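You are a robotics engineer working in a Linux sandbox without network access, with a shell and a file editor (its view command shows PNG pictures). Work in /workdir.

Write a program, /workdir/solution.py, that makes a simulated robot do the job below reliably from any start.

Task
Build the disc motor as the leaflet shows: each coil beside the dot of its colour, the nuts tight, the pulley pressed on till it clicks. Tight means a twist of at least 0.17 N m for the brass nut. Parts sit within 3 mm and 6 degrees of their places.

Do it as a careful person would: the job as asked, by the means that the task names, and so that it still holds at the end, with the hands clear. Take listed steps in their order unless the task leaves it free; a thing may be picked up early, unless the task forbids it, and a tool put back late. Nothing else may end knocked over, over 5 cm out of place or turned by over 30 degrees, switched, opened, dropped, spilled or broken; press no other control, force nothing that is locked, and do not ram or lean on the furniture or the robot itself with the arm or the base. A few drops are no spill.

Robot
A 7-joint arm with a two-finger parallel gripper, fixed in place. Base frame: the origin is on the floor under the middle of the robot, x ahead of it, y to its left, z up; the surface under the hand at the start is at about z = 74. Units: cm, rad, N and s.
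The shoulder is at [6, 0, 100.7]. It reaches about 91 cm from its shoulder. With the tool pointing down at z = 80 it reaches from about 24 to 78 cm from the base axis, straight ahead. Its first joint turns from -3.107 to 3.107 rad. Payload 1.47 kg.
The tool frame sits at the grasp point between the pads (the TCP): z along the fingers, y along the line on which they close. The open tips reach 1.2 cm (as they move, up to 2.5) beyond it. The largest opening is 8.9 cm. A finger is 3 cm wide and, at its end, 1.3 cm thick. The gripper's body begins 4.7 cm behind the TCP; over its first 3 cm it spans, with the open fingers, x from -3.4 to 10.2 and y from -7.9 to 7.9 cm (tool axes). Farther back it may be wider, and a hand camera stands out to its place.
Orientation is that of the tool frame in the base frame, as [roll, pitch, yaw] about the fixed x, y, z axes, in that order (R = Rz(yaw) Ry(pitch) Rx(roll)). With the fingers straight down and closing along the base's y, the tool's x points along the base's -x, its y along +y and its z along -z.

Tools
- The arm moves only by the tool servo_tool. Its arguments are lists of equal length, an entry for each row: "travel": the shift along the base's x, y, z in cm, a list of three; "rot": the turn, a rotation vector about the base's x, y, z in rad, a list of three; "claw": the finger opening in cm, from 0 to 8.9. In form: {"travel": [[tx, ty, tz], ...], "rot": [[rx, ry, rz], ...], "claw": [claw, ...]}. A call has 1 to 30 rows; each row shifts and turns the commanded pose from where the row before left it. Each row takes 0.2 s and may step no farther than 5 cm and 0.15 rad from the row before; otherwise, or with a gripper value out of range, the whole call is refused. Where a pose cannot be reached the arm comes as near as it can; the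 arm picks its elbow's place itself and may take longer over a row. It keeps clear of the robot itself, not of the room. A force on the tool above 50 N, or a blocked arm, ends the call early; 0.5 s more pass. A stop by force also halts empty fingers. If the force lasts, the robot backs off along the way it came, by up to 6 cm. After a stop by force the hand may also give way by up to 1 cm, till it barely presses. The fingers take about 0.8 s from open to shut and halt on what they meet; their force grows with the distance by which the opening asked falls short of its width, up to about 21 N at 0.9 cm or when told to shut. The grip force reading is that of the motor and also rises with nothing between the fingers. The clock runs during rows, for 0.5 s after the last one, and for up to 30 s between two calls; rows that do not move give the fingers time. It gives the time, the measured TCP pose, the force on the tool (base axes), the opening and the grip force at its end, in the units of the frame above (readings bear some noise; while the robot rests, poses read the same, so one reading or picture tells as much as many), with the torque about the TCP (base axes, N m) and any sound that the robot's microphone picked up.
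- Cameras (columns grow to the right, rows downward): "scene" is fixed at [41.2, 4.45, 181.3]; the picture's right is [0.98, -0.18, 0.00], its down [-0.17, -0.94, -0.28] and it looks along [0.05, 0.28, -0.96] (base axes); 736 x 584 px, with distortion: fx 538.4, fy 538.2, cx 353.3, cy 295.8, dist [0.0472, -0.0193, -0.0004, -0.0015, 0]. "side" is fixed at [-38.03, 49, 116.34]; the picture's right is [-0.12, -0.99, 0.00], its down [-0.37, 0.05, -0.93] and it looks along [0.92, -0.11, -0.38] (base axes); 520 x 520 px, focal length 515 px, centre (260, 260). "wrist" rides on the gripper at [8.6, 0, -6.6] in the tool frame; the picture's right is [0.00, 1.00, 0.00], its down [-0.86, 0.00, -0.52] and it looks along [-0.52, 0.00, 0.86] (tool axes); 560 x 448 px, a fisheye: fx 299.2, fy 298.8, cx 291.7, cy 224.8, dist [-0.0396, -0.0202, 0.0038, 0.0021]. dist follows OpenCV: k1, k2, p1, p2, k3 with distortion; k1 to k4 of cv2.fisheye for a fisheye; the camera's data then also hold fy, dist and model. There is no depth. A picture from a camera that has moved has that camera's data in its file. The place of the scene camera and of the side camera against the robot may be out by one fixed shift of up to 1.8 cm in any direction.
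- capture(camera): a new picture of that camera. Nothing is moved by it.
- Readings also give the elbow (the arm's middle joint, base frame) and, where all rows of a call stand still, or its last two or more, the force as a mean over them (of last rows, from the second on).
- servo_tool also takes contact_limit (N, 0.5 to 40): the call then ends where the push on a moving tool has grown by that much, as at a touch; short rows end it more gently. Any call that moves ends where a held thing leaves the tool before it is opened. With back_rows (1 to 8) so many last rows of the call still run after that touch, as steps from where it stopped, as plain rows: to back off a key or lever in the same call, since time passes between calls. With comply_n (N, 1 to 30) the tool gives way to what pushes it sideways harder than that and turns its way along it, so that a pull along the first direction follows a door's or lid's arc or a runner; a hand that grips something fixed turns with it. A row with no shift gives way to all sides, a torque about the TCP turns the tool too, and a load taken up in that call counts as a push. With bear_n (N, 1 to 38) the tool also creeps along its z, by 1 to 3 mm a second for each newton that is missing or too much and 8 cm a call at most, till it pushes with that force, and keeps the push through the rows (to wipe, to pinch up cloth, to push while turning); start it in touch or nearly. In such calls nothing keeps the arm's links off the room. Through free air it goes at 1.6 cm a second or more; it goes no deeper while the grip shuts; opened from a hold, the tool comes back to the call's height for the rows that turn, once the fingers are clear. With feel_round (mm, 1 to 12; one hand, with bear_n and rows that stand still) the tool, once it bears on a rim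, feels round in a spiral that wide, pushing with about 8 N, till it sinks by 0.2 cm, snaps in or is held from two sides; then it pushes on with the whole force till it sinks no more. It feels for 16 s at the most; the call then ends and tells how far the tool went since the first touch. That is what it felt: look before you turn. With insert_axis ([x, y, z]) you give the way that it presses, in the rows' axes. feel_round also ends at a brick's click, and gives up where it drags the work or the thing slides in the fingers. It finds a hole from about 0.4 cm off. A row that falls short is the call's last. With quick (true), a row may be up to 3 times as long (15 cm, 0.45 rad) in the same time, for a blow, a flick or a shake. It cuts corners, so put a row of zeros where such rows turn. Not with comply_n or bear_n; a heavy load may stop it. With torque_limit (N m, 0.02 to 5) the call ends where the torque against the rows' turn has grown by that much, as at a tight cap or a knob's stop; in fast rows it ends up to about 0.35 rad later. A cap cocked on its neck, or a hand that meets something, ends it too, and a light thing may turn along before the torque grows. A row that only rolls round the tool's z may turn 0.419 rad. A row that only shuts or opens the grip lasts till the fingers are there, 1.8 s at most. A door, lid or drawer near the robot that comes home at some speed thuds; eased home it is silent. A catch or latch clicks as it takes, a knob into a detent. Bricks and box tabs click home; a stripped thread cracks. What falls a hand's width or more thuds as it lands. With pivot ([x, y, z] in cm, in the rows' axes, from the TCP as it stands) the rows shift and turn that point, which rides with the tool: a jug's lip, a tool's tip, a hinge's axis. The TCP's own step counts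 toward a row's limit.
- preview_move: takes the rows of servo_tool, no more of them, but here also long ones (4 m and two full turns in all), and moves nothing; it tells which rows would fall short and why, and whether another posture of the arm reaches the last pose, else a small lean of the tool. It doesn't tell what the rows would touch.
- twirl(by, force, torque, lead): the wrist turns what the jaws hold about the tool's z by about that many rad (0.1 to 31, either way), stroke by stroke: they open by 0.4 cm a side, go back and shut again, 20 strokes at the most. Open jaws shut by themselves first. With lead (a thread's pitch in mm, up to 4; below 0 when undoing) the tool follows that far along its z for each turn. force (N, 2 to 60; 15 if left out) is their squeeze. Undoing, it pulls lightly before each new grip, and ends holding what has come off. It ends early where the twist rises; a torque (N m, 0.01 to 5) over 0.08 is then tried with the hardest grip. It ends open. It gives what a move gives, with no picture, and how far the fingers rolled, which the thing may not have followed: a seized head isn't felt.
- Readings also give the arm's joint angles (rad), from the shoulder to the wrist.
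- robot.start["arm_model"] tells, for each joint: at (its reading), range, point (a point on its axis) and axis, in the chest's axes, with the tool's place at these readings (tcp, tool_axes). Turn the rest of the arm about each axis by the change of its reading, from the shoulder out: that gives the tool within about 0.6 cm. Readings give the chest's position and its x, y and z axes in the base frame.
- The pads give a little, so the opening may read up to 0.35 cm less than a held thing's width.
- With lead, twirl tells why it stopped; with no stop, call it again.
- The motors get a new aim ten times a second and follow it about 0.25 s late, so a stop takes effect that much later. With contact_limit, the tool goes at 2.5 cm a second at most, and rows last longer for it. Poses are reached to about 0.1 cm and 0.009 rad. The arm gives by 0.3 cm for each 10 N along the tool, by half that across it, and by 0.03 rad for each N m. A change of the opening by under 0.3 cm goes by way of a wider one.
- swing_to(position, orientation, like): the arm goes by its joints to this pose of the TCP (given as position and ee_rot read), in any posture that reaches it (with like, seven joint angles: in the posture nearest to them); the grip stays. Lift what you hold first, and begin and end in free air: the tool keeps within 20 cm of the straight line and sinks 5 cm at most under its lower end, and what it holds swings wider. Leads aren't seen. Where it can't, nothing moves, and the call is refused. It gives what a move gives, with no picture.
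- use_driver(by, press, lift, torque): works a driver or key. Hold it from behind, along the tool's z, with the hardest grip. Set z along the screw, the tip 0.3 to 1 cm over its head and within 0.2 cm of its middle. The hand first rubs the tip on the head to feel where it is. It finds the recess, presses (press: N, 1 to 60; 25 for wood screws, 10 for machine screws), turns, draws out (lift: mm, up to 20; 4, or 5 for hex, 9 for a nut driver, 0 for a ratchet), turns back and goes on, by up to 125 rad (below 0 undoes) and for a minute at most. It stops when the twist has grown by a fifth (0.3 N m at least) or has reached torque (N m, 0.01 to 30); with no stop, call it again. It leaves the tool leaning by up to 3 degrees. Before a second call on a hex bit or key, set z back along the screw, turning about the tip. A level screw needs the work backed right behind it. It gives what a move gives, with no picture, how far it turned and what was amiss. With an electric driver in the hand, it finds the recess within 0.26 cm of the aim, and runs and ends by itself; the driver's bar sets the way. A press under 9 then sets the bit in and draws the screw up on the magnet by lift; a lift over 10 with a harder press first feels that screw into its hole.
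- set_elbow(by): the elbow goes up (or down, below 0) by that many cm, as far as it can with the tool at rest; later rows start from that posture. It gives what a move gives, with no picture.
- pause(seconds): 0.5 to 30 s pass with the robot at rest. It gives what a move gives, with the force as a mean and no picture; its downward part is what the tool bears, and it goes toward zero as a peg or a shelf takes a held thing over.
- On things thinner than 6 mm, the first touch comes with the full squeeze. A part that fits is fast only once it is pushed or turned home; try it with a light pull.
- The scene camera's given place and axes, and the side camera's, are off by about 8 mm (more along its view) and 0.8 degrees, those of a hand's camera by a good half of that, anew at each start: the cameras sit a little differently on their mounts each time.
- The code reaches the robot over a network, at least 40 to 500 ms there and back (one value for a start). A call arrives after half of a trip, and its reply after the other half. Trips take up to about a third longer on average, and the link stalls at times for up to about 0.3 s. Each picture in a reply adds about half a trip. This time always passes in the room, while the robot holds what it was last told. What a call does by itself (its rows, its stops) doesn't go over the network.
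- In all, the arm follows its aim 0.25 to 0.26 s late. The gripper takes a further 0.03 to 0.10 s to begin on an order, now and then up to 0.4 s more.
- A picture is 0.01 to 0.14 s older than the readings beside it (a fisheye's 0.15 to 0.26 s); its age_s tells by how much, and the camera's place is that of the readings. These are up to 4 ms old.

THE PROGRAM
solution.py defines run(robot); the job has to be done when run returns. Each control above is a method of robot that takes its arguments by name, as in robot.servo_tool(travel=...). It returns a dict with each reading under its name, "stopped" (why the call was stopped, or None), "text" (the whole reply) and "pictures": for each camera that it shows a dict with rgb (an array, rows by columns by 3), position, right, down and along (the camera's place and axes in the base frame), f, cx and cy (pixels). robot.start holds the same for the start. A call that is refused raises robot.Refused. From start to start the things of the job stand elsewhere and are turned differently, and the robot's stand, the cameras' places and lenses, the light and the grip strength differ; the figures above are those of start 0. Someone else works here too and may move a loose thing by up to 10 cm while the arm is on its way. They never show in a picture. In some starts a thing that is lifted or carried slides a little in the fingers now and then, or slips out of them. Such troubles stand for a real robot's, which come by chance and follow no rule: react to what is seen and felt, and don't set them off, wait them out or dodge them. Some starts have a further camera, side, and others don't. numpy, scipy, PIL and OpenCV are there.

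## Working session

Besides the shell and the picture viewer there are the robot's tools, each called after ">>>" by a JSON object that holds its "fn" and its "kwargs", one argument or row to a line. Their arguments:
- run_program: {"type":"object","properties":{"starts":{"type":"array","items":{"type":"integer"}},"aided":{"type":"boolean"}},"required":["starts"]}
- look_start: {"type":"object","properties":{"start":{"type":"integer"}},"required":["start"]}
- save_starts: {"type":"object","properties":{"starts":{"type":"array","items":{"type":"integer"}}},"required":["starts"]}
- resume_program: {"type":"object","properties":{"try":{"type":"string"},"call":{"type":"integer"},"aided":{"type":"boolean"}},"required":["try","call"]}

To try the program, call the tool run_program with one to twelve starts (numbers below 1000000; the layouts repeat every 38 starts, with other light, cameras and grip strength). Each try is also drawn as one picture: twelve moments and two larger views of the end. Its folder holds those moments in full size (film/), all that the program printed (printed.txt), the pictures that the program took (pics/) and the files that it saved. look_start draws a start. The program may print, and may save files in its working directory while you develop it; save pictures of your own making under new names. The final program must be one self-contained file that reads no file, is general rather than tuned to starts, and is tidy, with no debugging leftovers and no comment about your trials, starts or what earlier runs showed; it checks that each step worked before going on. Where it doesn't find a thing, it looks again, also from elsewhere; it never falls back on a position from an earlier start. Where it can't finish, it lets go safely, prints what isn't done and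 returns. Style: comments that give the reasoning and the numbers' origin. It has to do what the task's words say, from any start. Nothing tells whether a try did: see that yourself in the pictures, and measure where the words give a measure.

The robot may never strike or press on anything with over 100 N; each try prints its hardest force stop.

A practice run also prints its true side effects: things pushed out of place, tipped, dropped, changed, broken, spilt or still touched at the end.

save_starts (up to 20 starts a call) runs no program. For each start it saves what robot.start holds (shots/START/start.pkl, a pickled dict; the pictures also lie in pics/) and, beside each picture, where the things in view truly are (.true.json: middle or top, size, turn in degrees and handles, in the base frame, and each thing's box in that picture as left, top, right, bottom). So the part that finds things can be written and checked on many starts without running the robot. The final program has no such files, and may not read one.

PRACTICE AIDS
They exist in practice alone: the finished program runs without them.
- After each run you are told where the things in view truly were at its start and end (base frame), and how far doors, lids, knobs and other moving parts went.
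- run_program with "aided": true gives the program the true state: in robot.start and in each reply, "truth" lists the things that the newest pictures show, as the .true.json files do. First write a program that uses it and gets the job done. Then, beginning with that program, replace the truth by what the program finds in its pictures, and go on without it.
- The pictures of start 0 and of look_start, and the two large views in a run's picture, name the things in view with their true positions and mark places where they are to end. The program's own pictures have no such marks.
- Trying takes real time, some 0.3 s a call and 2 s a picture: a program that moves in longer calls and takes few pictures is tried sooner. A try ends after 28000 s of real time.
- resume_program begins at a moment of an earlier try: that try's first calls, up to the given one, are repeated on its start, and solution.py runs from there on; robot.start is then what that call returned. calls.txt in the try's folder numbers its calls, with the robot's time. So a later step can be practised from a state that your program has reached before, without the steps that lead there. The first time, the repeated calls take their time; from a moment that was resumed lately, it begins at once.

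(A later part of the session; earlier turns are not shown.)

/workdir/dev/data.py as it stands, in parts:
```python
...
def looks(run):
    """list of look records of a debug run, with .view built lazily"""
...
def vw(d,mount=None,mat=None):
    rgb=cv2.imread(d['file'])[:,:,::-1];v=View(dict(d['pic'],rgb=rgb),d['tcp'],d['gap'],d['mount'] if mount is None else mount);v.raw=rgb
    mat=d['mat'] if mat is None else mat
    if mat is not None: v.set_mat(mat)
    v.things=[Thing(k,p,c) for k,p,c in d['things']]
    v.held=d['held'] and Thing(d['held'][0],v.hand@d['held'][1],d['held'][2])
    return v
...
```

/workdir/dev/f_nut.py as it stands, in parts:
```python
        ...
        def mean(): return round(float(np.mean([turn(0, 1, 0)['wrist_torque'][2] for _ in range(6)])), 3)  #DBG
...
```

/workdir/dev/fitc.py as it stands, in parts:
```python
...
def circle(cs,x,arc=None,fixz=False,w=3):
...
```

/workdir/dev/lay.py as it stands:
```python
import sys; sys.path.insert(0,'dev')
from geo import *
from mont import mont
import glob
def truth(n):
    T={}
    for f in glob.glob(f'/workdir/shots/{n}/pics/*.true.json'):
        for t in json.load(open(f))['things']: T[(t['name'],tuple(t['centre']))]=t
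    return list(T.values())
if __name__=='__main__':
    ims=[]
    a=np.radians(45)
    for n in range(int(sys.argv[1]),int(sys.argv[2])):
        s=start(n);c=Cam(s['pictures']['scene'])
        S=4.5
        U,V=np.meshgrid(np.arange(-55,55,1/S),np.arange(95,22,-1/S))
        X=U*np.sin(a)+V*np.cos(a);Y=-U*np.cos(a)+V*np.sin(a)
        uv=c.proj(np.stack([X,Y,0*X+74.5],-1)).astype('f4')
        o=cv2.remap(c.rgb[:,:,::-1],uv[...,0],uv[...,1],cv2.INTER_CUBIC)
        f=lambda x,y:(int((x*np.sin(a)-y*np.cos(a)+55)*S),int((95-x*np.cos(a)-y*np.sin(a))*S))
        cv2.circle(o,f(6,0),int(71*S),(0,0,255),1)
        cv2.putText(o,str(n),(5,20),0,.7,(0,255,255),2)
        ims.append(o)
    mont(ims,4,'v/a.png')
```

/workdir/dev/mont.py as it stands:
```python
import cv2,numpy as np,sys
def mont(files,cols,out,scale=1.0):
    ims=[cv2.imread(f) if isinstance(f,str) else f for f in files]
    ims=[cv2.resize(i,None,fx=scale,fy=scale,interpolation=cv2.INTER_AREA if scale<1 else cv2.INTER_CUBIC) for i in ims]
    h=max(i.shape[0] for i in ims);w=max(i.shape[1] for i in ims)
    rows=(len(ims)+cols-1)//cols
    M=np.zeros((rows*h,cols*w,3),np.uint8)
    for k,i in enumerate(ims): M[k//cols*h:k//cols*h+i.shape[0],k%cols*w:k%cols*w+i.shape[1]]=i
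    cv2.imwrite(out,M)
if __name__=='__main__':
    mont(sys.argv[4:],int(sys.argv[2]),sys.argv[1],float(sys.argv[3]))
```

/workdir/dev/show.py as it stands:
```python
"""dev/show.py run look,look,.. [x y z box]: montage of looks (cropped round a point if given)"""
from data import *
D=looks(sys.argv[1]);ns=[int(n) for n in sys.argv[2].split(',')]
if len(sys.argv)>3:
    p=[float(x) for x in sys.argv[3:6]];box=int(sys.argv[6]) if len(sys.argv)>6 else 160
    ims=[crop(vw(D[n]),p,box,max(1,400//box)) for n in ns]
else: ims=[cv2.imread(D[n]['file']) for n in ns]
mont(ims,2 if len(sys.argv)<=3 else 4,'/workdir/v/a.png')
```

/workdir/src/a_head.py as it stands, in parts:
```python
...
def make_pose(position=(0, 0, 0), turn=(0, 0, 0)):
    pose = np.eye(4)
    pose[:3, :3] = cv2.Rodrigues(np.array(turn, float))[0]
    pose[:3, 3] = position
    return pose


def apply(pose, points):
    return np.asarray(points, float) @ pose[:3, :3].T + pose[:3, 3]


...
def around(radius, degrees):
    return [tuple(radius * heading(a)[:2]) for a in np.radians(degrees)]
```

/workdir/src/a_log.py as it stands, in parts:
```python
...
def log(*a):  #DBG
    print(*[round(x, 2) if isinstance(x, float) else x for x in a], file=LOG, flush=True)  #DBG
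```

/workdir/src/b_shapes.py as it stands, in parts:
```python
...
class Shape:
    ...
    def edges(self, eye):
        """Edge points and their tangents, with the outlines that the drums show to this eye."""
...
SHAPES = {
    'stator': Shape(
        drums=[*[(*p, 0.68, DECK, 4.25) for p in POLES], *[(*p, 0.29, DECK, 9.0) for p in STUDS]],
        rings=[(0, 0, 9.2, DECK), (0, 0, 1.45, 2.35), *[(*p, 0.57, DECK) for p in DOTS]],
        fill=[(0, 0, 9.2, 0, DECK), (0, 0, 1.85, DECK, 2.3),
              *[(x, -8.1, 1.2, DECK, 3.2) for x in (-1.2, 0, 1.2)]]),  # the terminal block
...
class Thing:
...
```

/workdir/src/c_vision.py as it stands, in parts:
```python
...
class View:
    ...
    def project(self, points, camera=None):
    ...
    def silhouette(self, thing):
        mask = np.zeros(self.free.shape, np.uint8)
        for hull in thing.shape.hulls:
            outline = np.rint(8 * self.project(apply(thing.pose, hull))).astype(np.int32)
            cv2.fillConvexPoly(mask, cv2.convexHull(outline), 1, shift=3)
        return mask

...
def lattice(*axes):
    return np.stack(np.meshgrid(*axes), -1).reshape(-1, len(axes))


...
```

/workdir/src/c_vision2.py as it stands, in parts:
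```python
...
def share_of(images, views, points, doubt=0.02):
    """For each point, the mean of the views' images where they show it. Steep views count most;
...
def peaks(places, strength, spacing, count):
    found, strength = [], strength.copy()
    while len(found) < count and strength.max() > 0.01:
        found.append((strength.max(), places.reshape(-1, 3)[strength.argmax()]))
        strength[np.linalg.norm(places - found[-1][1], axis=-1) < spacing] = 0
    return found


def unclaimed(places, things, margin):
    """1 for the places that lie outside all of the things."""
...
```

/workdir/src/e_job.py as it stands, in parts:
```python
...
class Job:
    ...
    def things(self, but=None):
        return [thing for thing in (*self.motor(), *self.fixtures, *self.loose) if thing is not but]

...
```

View /workdir/v/a.png

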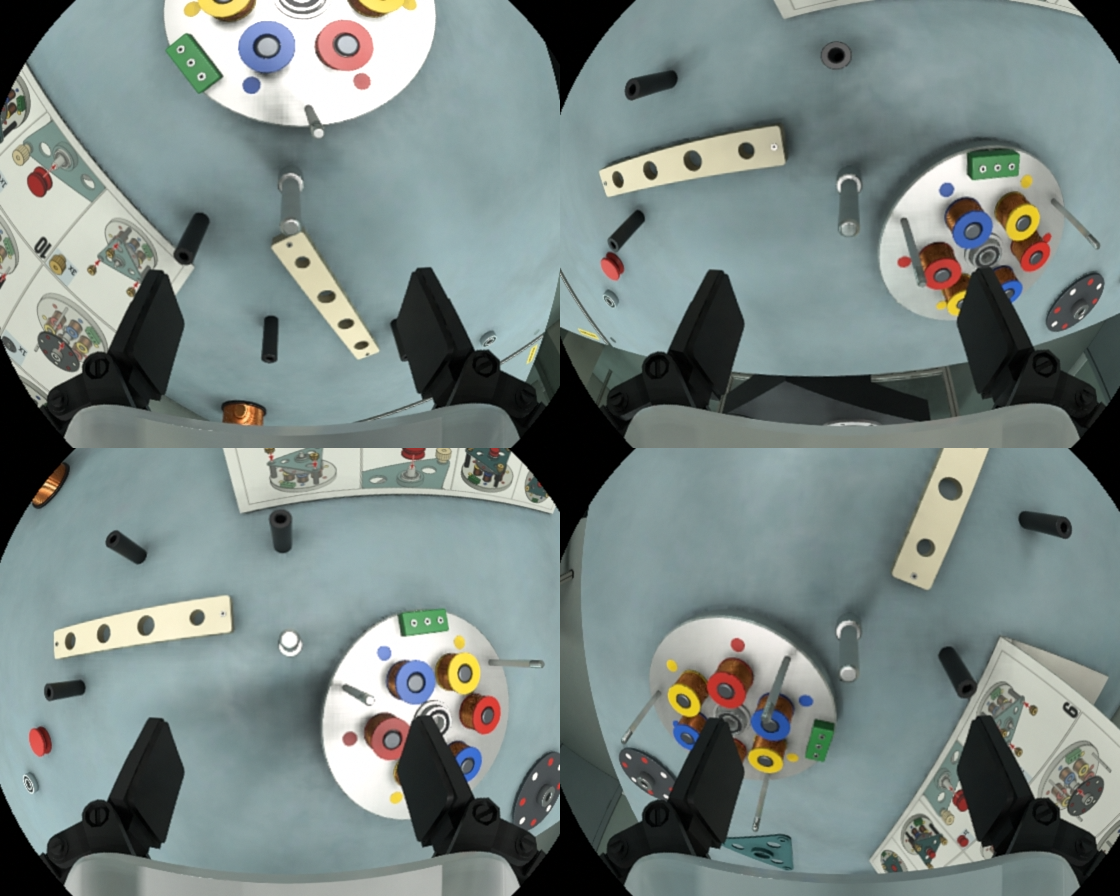

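```bash
cd /workdir; grep -n -v '^   \|^travel\|^look\|^find' runs/021_start27/log.txt | head -42 | cut -c1-230 | sed -E 's/array\(|\)//g; s/  */ /g'; echo; grep -n -v '^   \|^travel\|^look\|^find' runs/021_start6/log.txt | sed -n '/SEAT rotor/,$p' | head -50 | cut -c1-200| sed -E 's/array\(|\)//g; s/  */ /g'
```

```text
1:DROPS {7: [0.9, 0.7, 0.5], 'last': 7}
54:mount [-0.14 -0.1 -0.06] [51.45 26.86 74.01] -58.87 [0.64, 0.61, 0.69, 0.66, 0.6, 0.65]
87:SEAT lower bearing None
88:plan bearing [3.66, 2.94, [63.93, 35.23, 77.14, 0.55, 0. ], 2.8, 4.2]
89:PICK bearing None [63.93 35.23 74.01]
96:hover bearing 0.66 0.62 [-0.01 0.03 0. ]
101:gripped 0.63 [-0.03 -0. 0. ] in hand [ 0. -0.01 3.13]
102:plan_drop [0.2 0.53 0.2 ]
105:TROUBLE the bearing slipped out of the fingers at 117.0
162:HUNT bearing None [(0.35, 0.298, [55.7, 29.5, 77.2], (0.14, 0.125, [55.3, 28.3, 78.8], (0.08, 0.075, [54.1, 29.1, 76. ], (0.07, 0.067, [52.1, 27.9, 85.6], (0.08, 0.067, [56.9, 29.5, 75.6]
184:recentre 0.8213636 [0.2 0.2 0. ]
185:locate bearing [55.86 29.68 77.21] [(0.53, 183, 0.0, 0, (0.53, 183, 0.0, 0, (0.53, 182, 0.0, 0, (0.53, 182, 0.0, 0] [55.41 29.54 76.42] [0. 0. 1.]
186:EXAMINED bearing 0.53 0.00060121715 [55.4 29.54 76.42] lean 0.29
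209:recentre 0.8213052 [0.2 0.2 0. ]
210:locate bearing [55.86 29.68 77.21] [(0.54, 176, 0.0, 0, (0.54, 170, 0.0, 0, (0.54, 174, 0.0, 0, (0.54, 170, 0.0, 0] [55.41 29.54 76.36] [0.01 0. 1. ]
211:EXAMINED bearing 0.54 0.00055734813 [55.41 29.54 76.36] lean 0.6
234:in seat? bearing [51.44 26.84 75.79] 0.15 2.0056963e-05
235:in seat? bearing [51.46 26.84 81.4 ] 0.04 0.036735192
236:in seat? bearing [51.59 26.92 76.1 ] 0.14 0.00021269917
237:in seat? bearing [51.42 26.77 81.53] 0.03 0.05265206
238:in seat? bearing [51.45 26.85 76.27] 0.14 0.00036354363
239:in seat? bearing [51.44 26.8 82.03] 0.03 0.06730074
240:HUNT bearing None [(0.83, 0.826, [51.7, 27.1, 78.4], (0.83, 0.808, [51.3, 25.1, 78.4], (0.83, 0.805, [49.7, 27.5, 78.4], (0.83, 0.803, [53.3, 25.9, 78.4], (0.83, 0.797, [51.3, 29.1, 78.4]
263:recentre 0.8281467 [0.2 0.2 0. ]
264:locate bearing [51.86 27.28 78.41] [(0.24, 22, -0.0, 4, (0.22, 10, -0.0, 9, (0.16, -14, -0.0, 42, (0.18, -8, -0.0, 68] [51.46 26.87 75.88] [-0.05 -0.07 1. ]
265:EXAMINED bearing 0.24 -0.00040835142 [51.46 26.87 75.88] lean 4.77
288:recentre 0.82847714 [0.2 0.2 0. ]
289:locate bearing [51.86 27.28 78.41] [(0.25, 24, -0.0, 4, (0.22, 9, -0.0, 12, (0.21, 4, -0.0, 13, (0.25, 24, -0.0, 4] [51.44 26.85 75.87] [-0.02 -0.08 1. ]
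290:EXAMINED bearing 0.25 -0.00049608946 [51.44 26.85 75.87] lean 4.48
291:SEAT lower bearing None
292:plan bearing [3.42, 1.51, [44.31, 46.15, 77.14, 3.28, 0. ], 2.8, 4.2]
293:PICK bearing None [44.31 46.15 74.01]
300:hover bearing 0.56 0.52 [-0.03 0.01 0. ]
305:gripped 0.52 [0.08 0.01 0. ] in hand [-0.09 0. 3.14]
306:plan_drop [0.21 2.93 0.21]
313:held bearing 0.43 0.44 0.44 [-0.08 0. 0.08] [ 0. -0.47 -0. ]
314:stator 0.63 stator False [-0.04 0.01 0. ] -0.05
316:lowered -0.03
321:stator 0.64 stator False [ 0. -0.01 0. ] 0.01
322:VERIFY lower bearing 0.48 [-0. -0.01 0. ]
323:SEAT coil red
324:plan coil [3.6, 1.83, [40.57, 37.29, 77.81, 1.42, 0. ], 3.2, 4.6]

348:SEAT rotor None
349:plan rotor [3.66, 5.0, [67.75, 19.06, 77.46, 0.3 , 0. ], 2.8, 4.2]
350:PICK rotor None [67.75 19.06 73.98]
358:hover rotor 0.65 0.55 [0.03 0.04 0. ]
363:gripped 0.6 [0.01 0.01 0. ] in hand [-0. -0. 3.48]
364:plan_drop [1. 0.55 1.17]
368:TROUBLE TEST DROP at 370.5
440:recentre 0.17080663 [-0.2 -0.2 0.12]
441:locate rotor [61.23 23.73 75.18] [(0.01, -131, 0.0, 5, (0.01, -131, 0.0, 5, (0.02, -153, 0.04, 14, (-0.01, -184, 0.03, 55] [61.45 22.74 75.37] [ 0.08 -0.04 1. ]
442:EXAMINED rotor 0.02 0.002359569 [61.46 22.75 75.37] lean 5.43
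443:HUNT rotor None [(0.52, 0.316, [63.8, 25.4, 74.4], (0.46, 0.286, [63.4, 25. , 76.4], (0.45, 0.256, [63.8, 23. , 74.4], (0.57, 0.094, [62.5, 24.8, 75.1], (0.47, 0.08
466:recentre 0.11031673 [-1. -0.2 0. ]
467:locate rotor [62.8 25.22 74.38] [(0.01, -146, -0.03, 5, (-0.02, -187, 0.08, 39, (-0.01, -180, 0.04, 43, (0.01, -146, -0.03, 5] [62.1 23.56 75.8 ] [0.09 0.02 1. ]
468:EXAMINED rotor 0.01 -0.025801636 [62.11 23.55 75.8 ] lean 5.08
491:recentre 0.20192032 [-0.6 0.2 0. ]
492:locate rotor [60.4 24.82 75.98] [(0.07, -70, 0.14, 7, (0.06, -84, 0.13, 7, (0.05, -132, 0.14, 29, (0.07, -70, 0.14, 7] [58.33 25.39 75.52] [-0.13 -0.01 0.99]
493:EXAMINED rotor 0.07 0.14229062 [58.32 25.38 75.52] lean 7.31
515:in seat? rotor [51.16 28.11 78.46] 0.07 -0.20218545
516:in seat? rotor [51.21 28.07 78.95] 0.04 -0.10458144
517:in seat? rotor [51.13 28.05 79.11] 0.04 -0.080222204
518:HUNT rotor None [(0.6, 0.291, [61.8, 17. , 74.4], (0.61, 0.288, [63.4, 18.2, 76. ], (0.66, 0.286, [63.8, 17. , 74.4], (0.62, 0.262, [61.8, 15. , 74.4], (0.67, 0.258
541:recentre 0.5592999 [ 0.2 -0.2 0. ]
542:locate rotor [62. 16.82 74.38] rest [(0.61, 351, 0.82, 0] [64.51 16.14 75.03] [-0. -0. 1.]
543:EXAMINED rotor 0.61 0.82374215 [64.51 16.14 75.06] lean 0.0
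544:SEAT rotor None
545:plan rotor [3.66, 4.77, [64.51, 16.14, 77.46, 0.27, 0. ], 2.8, 4.2]
546:PICK rotor None [64.51 16.14 73.98]
553:hover rotor 0.67 0.63 [0.01 0.02 0. ]
558:gripped 0.59 [0.01 0. 0. ] in hand [ 0.04 -0. 3.49]
559:plan_drop [1. 0.55 1.15]
563:TROUBLE TEST DROP at 621.1
612:HUNT rotor None [(0.28, 0.217, [57. , 25. , 78.8], (0.26, 0.214, [55.8, 25. , 80.4], (0.26, 0.203, [55.8, 23.4, 79.2], (0.25, 0.202, [57. , 27. , 78.8], (0.24, 0.17
635:recentre 0.47078303 [-0.2 0.2 0. ]
636:locate rotor [56.8 25.23 78.78] [(0.52, 265, 0.39, 1, (0.27, 59, 0.24, 16, (0.52, 265, 0.39, 1, (0.19, -6, 0.19, 6] [54.41 25.78 79.35] [-0.01 -0.02 1. ]
637:EXAMINED rotor 0.53 0.3982859 [54.4 25.78 79.35] lean 1.24
638:SEAT rotor None
639:plan rotor [3.18, 1.17, [54.4 , 25.8 , 81.75, 1.99, 0. ], 2.8, 4.2]
640:PICK rotor None [54.4 25.8 78.27]
647:hover rotor 0.39 0.39 [-0. 0. 0.]
652:gripped 0.35 [-0.04 0.02 0. ] in hand [-0. -0.01 3.44]
653:plan_drop [1. 2.06 1.11]
660:held rotor 0.37 0.44 0.44 [ 0.09 -0.02 -0.05] [-0. 1.67 0. ]
661:stator 0.62 stator False [-0.01 -0.02 0. ] 0.18
663:lowered -0.08
668:stator 0.57 stator False [0.01 0.01 0. ] -0.08
669:VERIFY rotor 0.44 [0.02 0.13 0. ]
675:real 1136.76
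```

```bash
cd /workdir; sed -n 612,637p runs/021_start6/log.txt | grep '^look' | tr '\n' ' '; cat runs/0{13,14,15,16,17,18,21}_*/log.txt 2>/dev/null | grep '^EXAMINED' | awk '{printf "%s %.2f %.2f %s\n",$2,$3,$4,($5=="twin"?"twin":"")}' | sort | awk '{a[$1]=a[$1]" "$2"/"$3$4} END{for(k in a) print k":"a[k]}' | cut -c1-1500; n=$(sed -n 612,637p runs/021_start6/log.txt | grep '^look' | awk '{print $2}' | paste -sd,); python3 dev/show.py 021_start6 $n
```

```text
look 96 look 97 look 98 look 99 rotor: 0.01/-0.03 0.02/0.00 0.07/0.14 0.53/0.40 0.61/0.79 0.61/0.82 0.62/0.81 0.64/0.82 0.69/0.15
shaft: 0.01/0.19 0.01/0.19 0.01/0.24 0.02/0.30 0.03/0.23 0.03/0.23 0.04/0.22 0.04/0.22 0.05/0.15 0.05/0.17 0.05/0.25 0.05/0.26 0.05/0.27 0.06/0.15 0.06/0.17 0.06/0.18 0.06/0.20 0.06/0.22 0.06/0.22 0.06/0.25 0.06/0.25 0.06/0.25 0.06/0.26 0.06/0.35 0.06/0.35 0.06/0.36 0.07/0.09 0.07/0.12 0.07/0.13 0.07/0.13 0.07/0.15 0.07/0.23 0.07/0.23 0.07/0.24 0.07/0.24 0.07/0.24 0.07/0.25 0.07/0.25 0.07/0.30 0.07/0.35 0.07/0.37 0.07/0.41 0.08/0.04 0.08/0.06 0.08/0.08 0.08/0.08 0.08/0.12 0.08/0.13 0.08/0.16 0.08/0.24 0.08/0.24 0.08/0.24 0.08/0.26 0.08/0.27 0.08/0.27 0.08/0.28 0.08/0.30 0.08/0.37 0.09/0.11 0.09/0.12 0.09/0.12 0.09/0.23 0.09/0.24 0.09/0.24 0.10/0.02 0.10/0.04 0.10/0.06 0.10/0.09 0.10/0.16 0.10/0.17 0.10/0.17 0.10/0.19 0.10/0.20 0.10/0.24 0.10/0.24 0.10/0.25 0.10/0.29 0.10/0.41 0.10/0.41 0.10/0.42 0.11/0.09 0.11/0.09 0.11/0.09 0.11/0.09 0.11/0.17 0.11/0.17 0.11/0.18 0.11/0.20 0.11/0.22 0.11/0.25 0.11/0.35 0.12/0.05 0.12/0.09 0.12/0.10 0.12/0.10 0.12/0.12 0.12/0.14 0.12/0.14 0.12/0.14 0.12/0.17 0.12/0.18 0.12/0.20 0.12/0.21 0.13/0.02 0.13/0.02 0.13/0.09 0.13/0.09 0.13/0.10 0.13/0.10 0.13/0.13 0.13/0.22 0.13/0.22 0.14/0.06 0.14/0.08 0.14/0.19 0.14/0.25 0.15/0.03 0.15/0.05 0.15/0.08 0.16/0.16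 0.16/0.26 0.16/0.35 0.16/0.35 0.17/-0.04 0.17/0.16 0.18/-0.02 0.18/0.00 0.18/0.16 0.19/0.20 0.20/0.17 0.21/0.02 0.23/0.00 0.23/0.10 0.24/0.00 0.24/0.00 0.25/0.00 0.25/0.34 0.25/0.50 0.26/0.54 0.30/0.00 0.32/0.00 0.32/0.00 0.32/0.57 0.37/0.37 0.38/0.37 0.44/0.20
nut: 0.02/0.00 0.10/0.12 0.11/-0.02 0.11/0.03 0.12/0.19 0.12/0.34 0.14/-0.01 0.14/0.03 0.14/0.10 0.14/0.14 0.14/0.40 0.15/-0.00 0.15/0.00 0.15/0.10 0.15/0.18 0.15/0.40 0.16/0.21 0.16/0.30 0.17/0.17 0.17/0.18 0.17/0.18 0.17/0.20 0.17/0.29 0.18/0.15 0.18/0.18 0.23/0.30 0.23/0.42 0.24/0.47 0.25/0.31 0.25/0.37 0.25/0.43 0.25/0.43 0.26/0.46 0.27/0.42 0.28/0.40 0.29/0.47 0.30/0.06 0.33/0.87 0.35/0.68 0.36/0.51 0.36/0.60twin 0.36/0.84 0.37/0.00 0.37/0.00 0.37/0.51 0.37/0.52 0.38/0.82 0.38/0.84 0.38/0.84 0.39/0.00 0.39/0.00 0.39/0.00 0.39/0.41 0.40/0.00 0.48/0.83 0.54/0.46 0.54/0.47 0.54/0.48 0.55/0.71 0.57/0.67 0.59/0.59 0.62/0.63 0.62/0.67 0.63/0.67 0.63/0.72 0.64/0.66 0.64/0.66 0.65/0.71 0.65/0.72 0.67/0.68 0.68/0.00 0.69/0.58 0.69/0.71 0.71/0.71 0.72/0.67
plate: 0.42/0.42
pulley: 0.27/0.00 0.30/0.00 0.30/0.00 0.41/0.00 0.49/0.00 0.50/0.00 0.51/0.00 0.51/0.00 0.51/0.00 0.51/0.00 0.52/0.00 0.52/0.00 0.53/0.00 0.56/0.00 0.60/0.96 0.67/0.96 0.72/0.96
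bearing: 0.11/0.06 0.12/0.15 0.13/0.00 0.14/0.00 0.15/0.00 0.15/0.03 0.15/0.04 0.16/0.00 0.16/0.04 0.16/0.08 0.16/0.13 0.16/0.30 0.17/0.00 0.17/0.00 0.17/0.00 0.17/0.03 0.17/0.21 0.18/-0.00 0.18/0.16 0.18/0.22 0.18/0.27 0.19/0.09 0.19/0.10 0.20/0.18 0.20/0.23 0.21/0.23 0.22/0.02 0.23/0.00 0.23/0.02 0.24/-0.00 0.24/0.00 0.24/0.22 0.24/0.22 0.24/0.29 0.24/0.29 0.25/-0.00 0.26/0.00 0.26/0.03 0.27/0.00 0.27/0.10 0.27/0.22 0.28/0.00 0.28/0.18 0.28/0.26 0.29/0.00 0.29/0.19 0.31/0.00 0.31/0.23 0.31/0.24 0.32/0.20 0.32/0.21 0.33/0.13 0.33/0.24 0.34/0.16 0.35/0.11 0.35/0.19 0.35/0.23 0.35/0.24 0.36/0.14 0.37/0.00 0.38/0.00 0.39/0.00 0.39/0.00 0.39/0.00 0.39/0.00 0.39/0.00 0.39/0.00 0.40/0.00 0.40/0.00 0.41/0.00 0.43/0.00 0.43/0.24 0.45/0.10 0.52/0.00 0.53/0.00 0.53/0.00 0.53/0.00 0.53/0.00 0.53/0.00 0.54/0.00 0.54/0.00 0.54/0.00 0.60/0.00 0.60/0.00 0.70/0.74 0.71/0.71 0.71/0.87 0.73/0.68 0.73/0.75 0.73/0.76 0.73/0.78 0.74/0.00 0.74/0.00
coil: 0.11/0.00 0.12/0.00 0.13/0.00 0.19/0.62 0.26/0.00 0.37/0.00 0.38/0.84 0.38/0.87 0.46/0.85 0.47/0.00 0.47/0.85 0.47/0.85 0.48/0.00 0.48/0.85 0.48/0.85 0.50/0.85 0.52/0.81 0.56/0.00 0.64/0.86 0.67/0.69 0.68/0.69 0.68/0.91 0.69/0.87 0.69/0.87 0.69/0.91 0.70/0.87 0.70/0.90 0.70/0.92 0.70/0.95 0.71/0.78 0.71/0.78 0.71/0.82 0.71/0.87 0.71/0.91 0.72/0.86 0.72/0.87 0.72/0.91 0.72/0.91 0.73/0.91 0.76/0.92
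sleeve: 0.07/0.17 0.08/0.20 0.11/0.15 0.13/0.12 0.13/0.13 0.14/0.13 0.18/0.30 0.36/0.00 0.58/0.61 0.60/0.76 0.62/0.00 0.62/0.70 0.63/0.00 0.64/0.00 0.64/0.00 0.64/0.85 0.65/0.00 0.65/0.00 0.67/0.62 0.68/0.59
```

View /workdir/v/a.png

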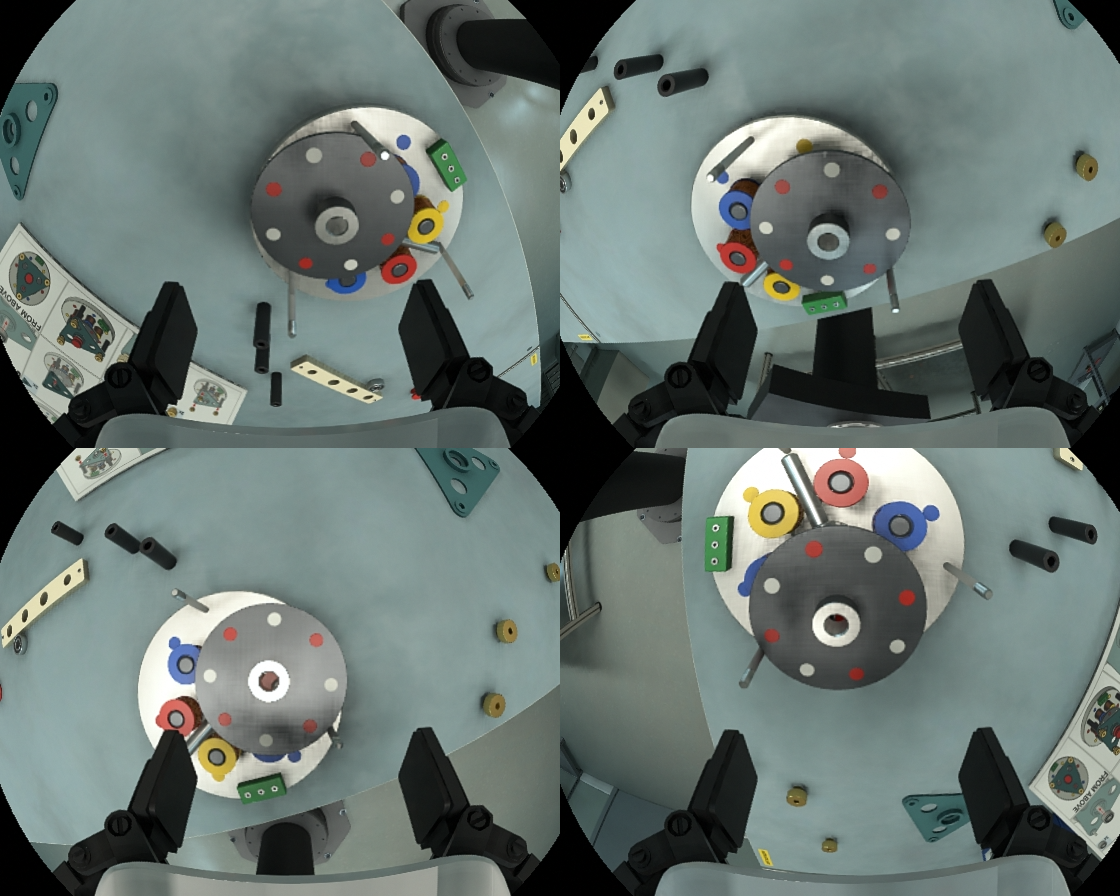

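```bash
cd /workdir; grep -H '^EXAMINED bearing' runs/0{13,14,15,16,17,18,21}_*/log.txt | awk '$3>0.29 && $3<0.56' | sed -E 's#runs/##; s#/log.txt:EXAMINED##; s/([0-9]\.[0-9]{2})[0-9]+/\1/g; s/  */ /g' | awk '!s[$1 substr($0,index($0,"["),6)]++' | head -30; n=$(grep -n 'row 1 steps' runs/021_start10/log.txt | cut -d: -f1); sed -n "$((n-9)),$((n))p" runs/021_start10/log.txt | cut -c1-250; grep -n 'twirl' runs/021_start10/log.txt | cut -c1-200
```

```text
014_start12 bearing 0.38 [50.7 62.45 75.46] lean 88.89
014_start12 bearing 0.43 [56.39 -0.99 75.42] lean 89.49
014_start12 bearing 0.39 [56.05 -1.95 75.39] lean 89.8
014_start12 bearing 0.4 [55.96 -1.87 75.4 ] lean 89.39
014_start12 bearing 0.39 [56.03 -1.89 75.37] lean 89.61
014_start12 bearing 0.39 [56.06 -1.88 75.4 ] lean 89.59
014_start12 bearing 0.39 [55.97 -1.94 75.4 ] lean 89.63
014_start12 bearing 0.41 [50.78 62.52 75.26] lean 89.09
014_start12 bearing 0.31 [-5.27 62.03 75.1 ] lean 87.69
014_start12 bearing 0.39 [50.68 62.43 75.38] lean 88.79
014_start9 bearing 0.39 [31.8 32.3 75.73] lean 87.86
014_start9 bearing 0.4 [34.96 46.38 75.19] lean 89.21
016_start16 bearing 0.32 0.21 [60.27 44.91 75.37] lean 89.48
016_start16 bearing 0.31 0.23 [60.15 44.69 75.4 ] lean 89.66
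016_start16 bearing 0.33 0.23 [60.16 44.75 75.24] lean 89.89
016_start16 bearing 0.34 0.16 [61.75 47.09 75.78] lean 88.02
017_start15 bearing 0.32 0.20 [57.09 13.05 76.5 ] lean 72.9
017_start15 bearing 0.43 0.24 [53.5 15.92 74.74] lean 89.4
017_start15 bearing 0.35 0.23 [61.74 43.73 75.29] lean 79.85
017_start15 bearing 0.35 0.10 [61.92 27.16 78.6 ] lean 79.02
017_start15 bearing 0.35 0.19 [55.6 17.71 80.06] lean 78.92
017_start15 bearing 0.33 0.12 [26.1 18.8 75.56] lean 82.12
017_start15 bearing 0.36 0.14 [62.19 27.05 78.23] lean 75.8
017_start16 bearing 0.54 0.00 [42.96 20.03 76.37] lean 0.28
021_start15 bearing 0.31 0.23 [57.02 13.02 76.51] lean 72.81
021_start27 bearing 0.53 0.00 [55.4 29.54 76.42] lean 0.29
021_start27 bearing 0.54 0.00 [55.41 29.54 76.36] lean 0.6
021_start27 bearing 0.53 0.00 [55.55 29.42 76.39] lean 0.17
021_start27 bearing 0.54 0.00 [55.5 29.33 76.41] lean 0.46
021_start27 bearing 0.35 0.24 [43.14 28.92 76.19] lean 82.92
    698.9 [55.24 35.23 85.3 ] e [0.05 0.02 0.04] [-0.1  0.5 -0. ] F [-0.1 -0.2  0.1] g 2.47 f 21.4 q [ 0.02 -0.01  0.98 -2.69]  
    702.2 [55.26 35.18 85.19] e [ 0.07 -0.03  0.02] [ 0.2  0.3 -0.7] F [0.6 0.2 0.8] g 2.47 f 21.0 q [-0.95  0.71  1.15  2.29]  
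    703.2 [55.26 35.18 85.19] e [ 0.07 -0.03  0.02] [ 0.2  0.3 -0.7] F [ 0.4  0.4 -0.9] g 3.42 f 0.1 q [-0.95  0.71  1.15  2.29]  
    706.5 [55.23 35.29 85.17] e [ 0.04  0.08 -0.  ] [-0.3  0.7  0. ] F [-0.4 -0.1 -0.7] g 3.42 f 0.0 q [ 0.03 -0.02  0.99 -2.69]  
    707.6 [55.27 35.23 85.21] e [0.08 0.02 0.04] [-0.3  0.7 -0.2] F [ 0.6 -0.1  0.9] g 2.49 f 20.7 q [ 0.03 -0.02  0.99 -2.69]  
    711.3 [55.26 35.2  85.14] e [ 0.07 -0.01  0.05] [ 0.1 -0.2  0.7] F [1.1 0.3 0.5] g 2.49 f 21.3 q [-0.94  0.7   1.13  2.29] stopped in row 14: the torque grew by the amount asked; the commanded pose is now the measured one 
    733.4 [55.29 35.23 85.11] e [ 0.03  0.03 -0.03] [  0.3  -0.  -50.6] F [ 0.3  0.1 -0.5] g 3.81 f 0.0 q [-0.68  0.48  1.04  2.91]  
twirl 0.24 None
    734.3 [55.29 35.23 85.11] e [0. 0. 0.] [0.1 0.1 0. ] F [-0.1 -0.1  0.1] g 3.33 f 0.0 q [-0.68  0.48  1.04  2.91]  
TROUBLE row 1 steps farther than a row can; nothing moved at 734.3
698:twirl 0.24 None
797:twirl 0.24 the twist at the wrist rose to the torque asked for
1095:twirl 0.24 the twist at the wrist rose to the torque asked for
1162:twirl 0.24 the twist at the wrist rose to the torque asked forgrep: runs/018_*/log.txt: No such file or directory
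```

```bash
cd /workdir; python3 - <<'E'
import re,glob,collections
R=collections.defaultdict(set)
for f in sorted(glob.glob('runs/01[5-9]*/log.txt')+glob.glob('runs/02*/log.txt')):
    for l in open(f):
        m=re.match(r'locate (\w+) .*?\[\(([-\d.]+), (-?\d+), ([-\d.]+), (\d+)\)',l)
        if m and float(m[2])>0.19: R[m[1]].add((int(m[3]),float(m[2]),float(m[4]),int(m[5]),f[6:8]+'/'+f.split('start')[1].split('/')[0]))
for k,v in R.items():
    print(k);seen=set();o=[]
    for e in sorted(v):
        key=(e[0]//8,e[4],e[3]//10)
        if key not in seen: o.append('%d %.2f %.2f L%d %s'%e);seen.add(key)
    print(' | '.join(o))
E
```

```text
nut
14 0.23 0.42 L90 15/8 | 17 0.23 0.30 L89 15/10 | 20 0.24 0.47 L92 15/8 | 24 0.27 0.42 L7 15/5 | 25 0.25 0.43 L85 16/1 | 27 0.25 0.31 L90 15/8 | 27 0.26 0.46 L85 15/10 | 29 0.28 0.39 L14 15/10 | 32 0.27 0.42 L86 15/10 | 45 0.29 0.06 L93 15/10 | 59 0.33 0.87 L89 17/28 | 73 0.36 0.51 L89 15/10 | 73 0.36 0.84 L89 21/10 | 76 0.36 0.68 L178 16/1 | 78 0.38 0.84 L88 21/15 | 79 0.37 0.60 L179 16/13 | 84 0.39 0.84 L89 16/19 | 85 0.39 0.41 L89 15/10 | 115 0.57 0.67 L1 17/28 | 133 0.62 0.67 L1 16/1 | 135 0.62 0.63 L1 16/13 | 137 0.63 0.67 L1 16/1 | 137 0.64 0.66 L1 17/24 | 138 0.63 0.71 L0 21/15 | 139 0.49 0.83 L172 21/15 | 140 0.64 0.71 L0 16/19 | 148 0.66 0.72 L1 17/28 | 149 0.67 0.68 L1 21/10 | 155 0.70 0.57 L1 15/3 | 156 0.69 0.71 L0 16/13 | 160 0.54 0.46 L179 15/5 | 162 0.71 0.71 L1 21/10 | 163 0.55 0.71 L179 17/28 | 167 0.54 0.47 L179 15/8 | 168 0.73 0.67 L0 17/16 | 188 0.59 0.60 L179 15/3
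rotor
265 0.52 0.39 L1 21/6 | 351 0.61 0.82 L0 21/6 | 351 0.63 0.81 L0 15/10 | 358 0.64 0.82 L0 21/10 | 362 0.63 0.78 L0 21/7 | 384 0.69 0.15 L0 17/24
coil
61 0.38 0.83 L89 21/8 | 85 0.38 0.87 L90 21/26 | 114 0.47 0.85 L89 17/26 | 122 0.47 0.85 L90 17/26 | 125 0.48 0.85 L89 17/26 | 130 0.50 0.86 L90 21/8 | 143 0.52 0.82 L90 15/3 | 172 0.68 0.69 L0 17/20 | 180 0.70 0.94 L0 21/26 | 182 0.71 0.78 L0 21/8 | 207 0.64 0.86 L18 21/26 | 212 0.68 0.69 L0 16/20 | 214 0.70 0.86 L0 15/5 | 215 0.70 0.90 L0 21/27 | 216 0.70 0.86 L0 21/8 | 217 0.70 0.89 L0 17/24 | 218 0.70 0.87 L0 17/28 | 221 0.71 0.82 L0 16/1 | 222 0.72 0.78 L0 21/3 | 225 0.72 0.86 L0 16/1 | 226 0.72 0.91 L0 21/26 | 226 0.73 0.91 L0 21/27 | 227 0.73 0.86 L0 15/3 | 227 0.73 0.91 L0 16/34 | 227 0.73 0.91 L0 17/28 | 229 0.73 0.87 L0 16/17 | 229 0.73 0.90 L0 15/10 | 249 0.78 0.92 L0 17/17
bearing
-1 0.20 0.18 L58 21/27 | 3 0.20 0.23 L72 21/27 | 8 0.21 0.23 L61 17/15 | 16 0.22 0.02 L90 21/27 | 17 0.52 0.10 L12 21/27 | 22 0.24 -0.00 L4 21/27 | 23 0.24 0.22 L93 17/15 | 24 0.24 0.22 L73 21/27 | 24 0.25 -0.00 L4 21/27 | 25 0.24 0.28 L63 21/27 | 33 0.26 0.00 L93 17/15 | 35 0.26 0.03 L90 21/27 | 35 0.27 0.22 L77 17/15 | 46 0.29 0.26 L88 17/15 | 49 0.27 0.10 L56 21/27 | 49 0.29 0.19 L75 21/15 | 59 0.32 0.20 L72 17/15 | 66 0.33 0.13 L82 17/15 | 66 0.44 0.25 L90 17/15 | 80 0.31 0.24 L90 16/16 | 83 0.35 0.19 L78 17/15 | 85 0.32 0.21 L89 16/16 | 88 0.35 0.11 L79 17/15 | 91 0.33 0.24 L89 16/16 | 93 0.35 0.25 L82 21/27 | 96 0.36 0.14 L75 17/15 | 102 0.34 0.16 L91 16/16 | 108 0.35 0.23 L79 17/15 | 175 0.53 0.00 L0 21/27 | 175 0.54 0.00 L0 17/16 | 176 0.54 0.00 L0 21/27 | 185 0.53 0.00 L0 21/27 | 207 0.60 0.00 L0 21/3 | 209 0.60 0.00 L0 17/28 | 299 0.70 0.74 L0 16/25 | 312 0.71 0.71 L0 17/16 | 317 0.71 0.87 L0 15/5 | 318 0.73 0.68 L0 15/3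 | 322 0.73 0.75 L0 15/10 | 324 0.73 0.77 L0 16/1 | 326 0.73 0.78 L0 21/7
shaft
1 0.20 0.03 L90 17/27 | 3 0.20 0.17 L110 21/17 | 12 0.23 0.10 L25 16/17 | 24 0.24 0.54 L94 17/27 | 32 0.25 0.34 L65 17/17 | 37 0.26 0.51 L93 17/27 | 77 0.32 0.57 L93 15/3 | 101 0.37 0.37 L93 16/17 | 102 0.44 0.21 L0 17/23 | 109 0.38 0.37 L93 16/17
sleeve
118 0.63 0.85 L0 17/20 | 122 0.60 0.77 L0 20/24 | 124 0.62 0.75 L0 17/24 | 131 0.62 0.70 L0 21/7 | 140 0.58 0.61 L89 17/24 | 161 0.68 0.59 L0 17/15 | 168 0.67 0.62 L89 17/24
plate
460 0.43 0.42 L0 17/23
pulley
228 0.60 0.96 L18 21/15 | 258 0.67 0.96 L3 21/10 | 299 0.72 0.95 L3 17/24
```

```bash
cd /workdir; sed -n 211,240p runs/021_start27/log.txt | grep '^look' | tr '\n' ' '; cat > dev/t24.py <<'E'
from data import *
def strange(view, others):
    known=np.zeros(view.free.shape,np.uint8)
    for o in others:
        if o.kind=='stator':
            P=apply(o.pose,np.vstack([view.edges(o,others)[0],[(*p,0) for p in around(9.2,range(0,360,2))]]))
            for u in np.rint(view.project(P)).astype(int): cv2.circle(known,tuple(u),2,1,-1)
            for h,s in zip(o.shape.hulls,o.shape.solids):
                if s[2]<5: cv2.fillConvexPoly(known,cv2.convexHull(np.rint(view.project(apply(o.pose,h))).astype(np.int32)),1)
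        else: known|=view.silhouette(o)
    known=cv2.dilate(known,np.ones((7,7),np.uint8))
    e=(np.linalg.norm(view.ridges,axis=2)>0.5)*(1-known)*view.free
    return e.astype(np.float32),known
ims=[]
for run,ns in (('021_start27',[33,34,35,36]),('021_start6',[96,97,98,99]),('021_start17',[59,60,61,62])):
    D=looks(run)
    for n in ns:
        v=vw(D[n]);e,k=strange(v,v.things);im=v.raw[:,:,::-1].copy();im[k>0]//=2;im[e>0]=(0,0,255);ims.append(im[30:330,110:450])
mont(ims,4,'/workdir/v/a.png')
E
python3 dev/t24.py
```

```text
look 39 look 40 look 41 look 42 
```

View /workdir/v/a.png

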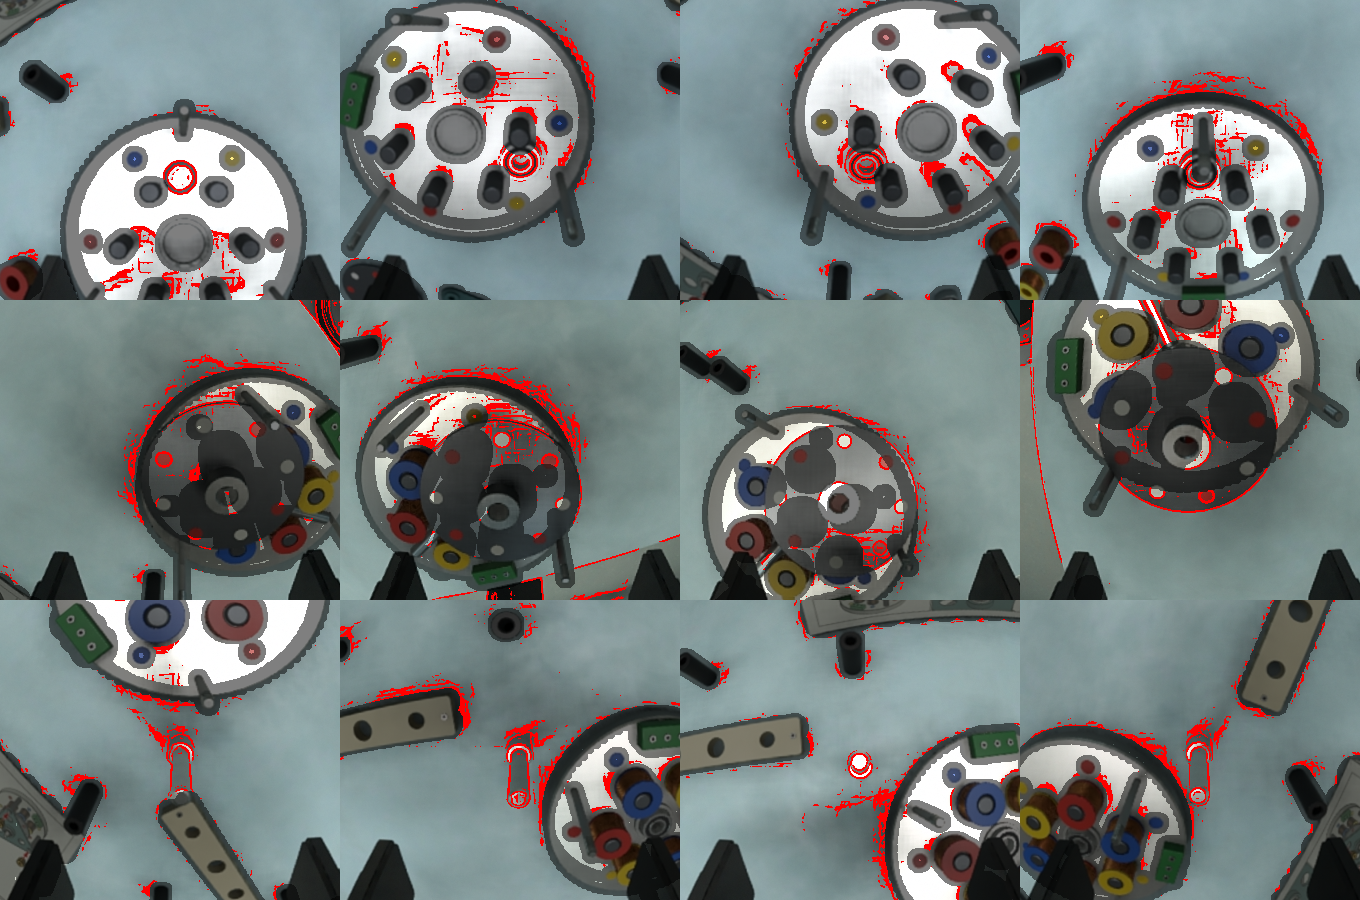

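```bash
cd /workdir; cat > dev/t24.py <<'E'
from data import *
TH=float(sys.argv[1])
def strange(view, others):
    known=np.zeros(view.free.shape,np.uint8)
    for o in others:
        if o.kind=='stator':
            P=apply(o.pose,np.vstack([view.edges(o,others)[0],[(*p,z) for p in around(9.2,range(0,360,1)) for z in (0,0.9,1.8)]]))
            for u in np.rint(view.project(P)).astype(int): cv2.circle(known,tuple(u),1,1,-1)
            for h,s in zip(o.shape.hulls,o.shape.solids):
                if s[2]<5: cv2.fillConvexPoly(known,cv2.convexHull(np.rint(view.project(apply(o.pose,h))).astype(np.int32)),1)
        else: known|=view.silhouette(o)
    known=cv2.dilate(known,np.ones((5,5),np.uint8))
    light=np.log(view.rgb.mean(2)+30);g=np.hypot(*(cv2.Scharr(light,-1,*d)/32 for d in((1,0),(0,1))))
    e=(g>TH)*(1-known)*view.free
    return e.astype(np.float32),known
ims=[]
for run,ns,kind in (('021_start27',[39,40,41,42],'bearing'),('021_start6',[96,97,98,99],'shaft'),('021_start17',[59,60,61,62],'shaft')):
    D=looks(run);V=[vw(D[n]) for n in ns];E=[]
    if run=='021_start6':
        for v in V: v.things=[t for t in v.things if t.kind!='shaft']+[Thing('rotor',make_pose([54.4,25.8,78.27]))]
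    for v in V:
        e,k=strange(v,v.things);im=v.raw[:,:,::-1].copy();im[k>0]//=2;im[e>0]=(0,0,255);ims.append(im[30:330,110:450])
        E.append(np.clip(3*cv2.GaussianBlur(e,(0,0),4),0,1))
    st=V[0].things[0];axis=np.arange(-14,14,.4)
    places=(lattice(axis,axis,np.arange(.4,12,.4))+st.position).reshape(len(axis),len(axis),-1,3)
    s=share_of(E,V,places,doubt=.2)
    s=gaussian_filter(s**3*unclaimed(places,V[0].things,.2),0.4*SHAPES[kind].extent/.4)
    print(run,[(round(float(a*100),1),p.round(1)) for a,p in peaks(places,s*10,3,4)])
mont(ims,4,'/workdir/v/a.png')
E
python3 dev/t24.py 0.05
```

```text
021_start27 [(727.1, array([55.5, 29.3, 77.2])), (156.5, array([54.3, 29.3, 80. ])), (110.6, array([45.9, 14.5, 82.8])), (98.5, array([37.5, 16.1, 74.4]))]
021_start6 [(89.8, array([44. , 14. , 74.4])), (84.8, array([47.6, 29.6, 82.4])), (78.3, array([48. , 29.6, 85.6])), (78.1, array([40. , 21.2, 74.4]))]
021_start17 [(197.7, array([46.3, 35.2, 74.4])), (139.3, array([46.3, 35.2, 77.6])), (71.4, array([47.9, 33.2, 76. ])), (70.6, array([44.7, 33.2, 76. ]))]
```

View /workdir/v/a.png

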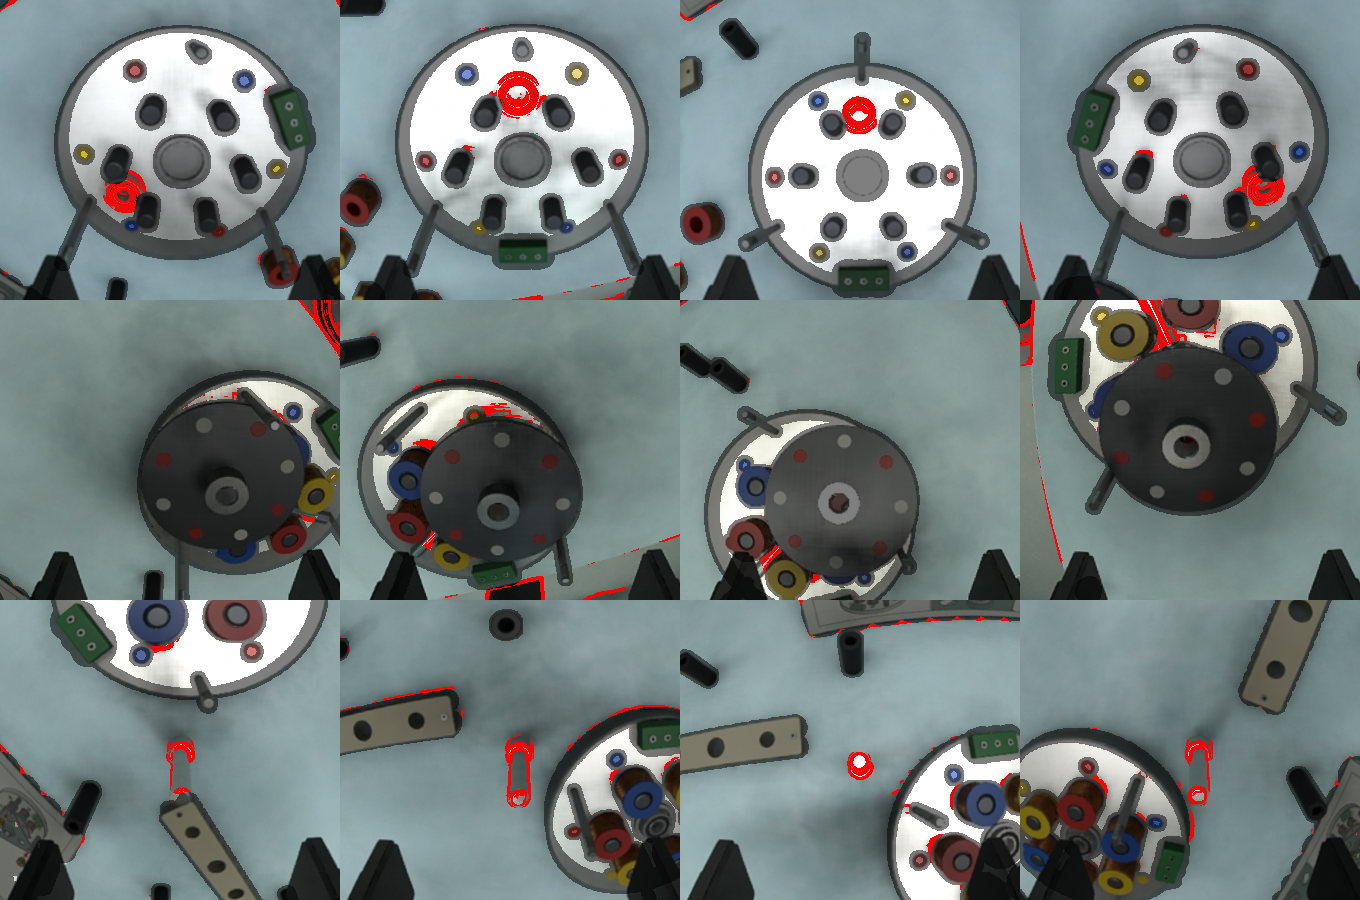

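```bash
cd /workdir; sed -n 364,420p runs/021_start6/log.txt | grep -v '^    ' | grep -v 'coil\|nut\|sleeve' | tr '\n' ';' | sed -E 's/  */ /g' | cut -c1-900; echo; python3 dev/show.py 021_start6 $(sed -n 418,440p runs/021_start6/log.txt | grep '^look' | awk '{print $2}' | paste -sd,) 63 20 75 330
```

```text
plan_drop [1. 0.55 1.17];travel [51.19 28.01 88.71 0.55 -0. ];TROUBLE TEST DROP at 370.5;look 52;look 53;look 54;look 55;look 56;look 57;look 58;look 59;look 60;look 61;look 62;find rotor None [0.36] []; leaflet [78.07 44.87 73.98] 0.65 ; rack [48.79 57.25 73.98] 0.69 ; plate [88.29 17.38 73.98] 0.37 ; pulley [33.01 64.39 73.98] 0.66 ; bearing [43.09 58.83 73.98] 0.41 ; rotor [61.43 23.93 73.98] 0.36 new;travel [61.43 23.93 86.56 -1.59 0. ];
```

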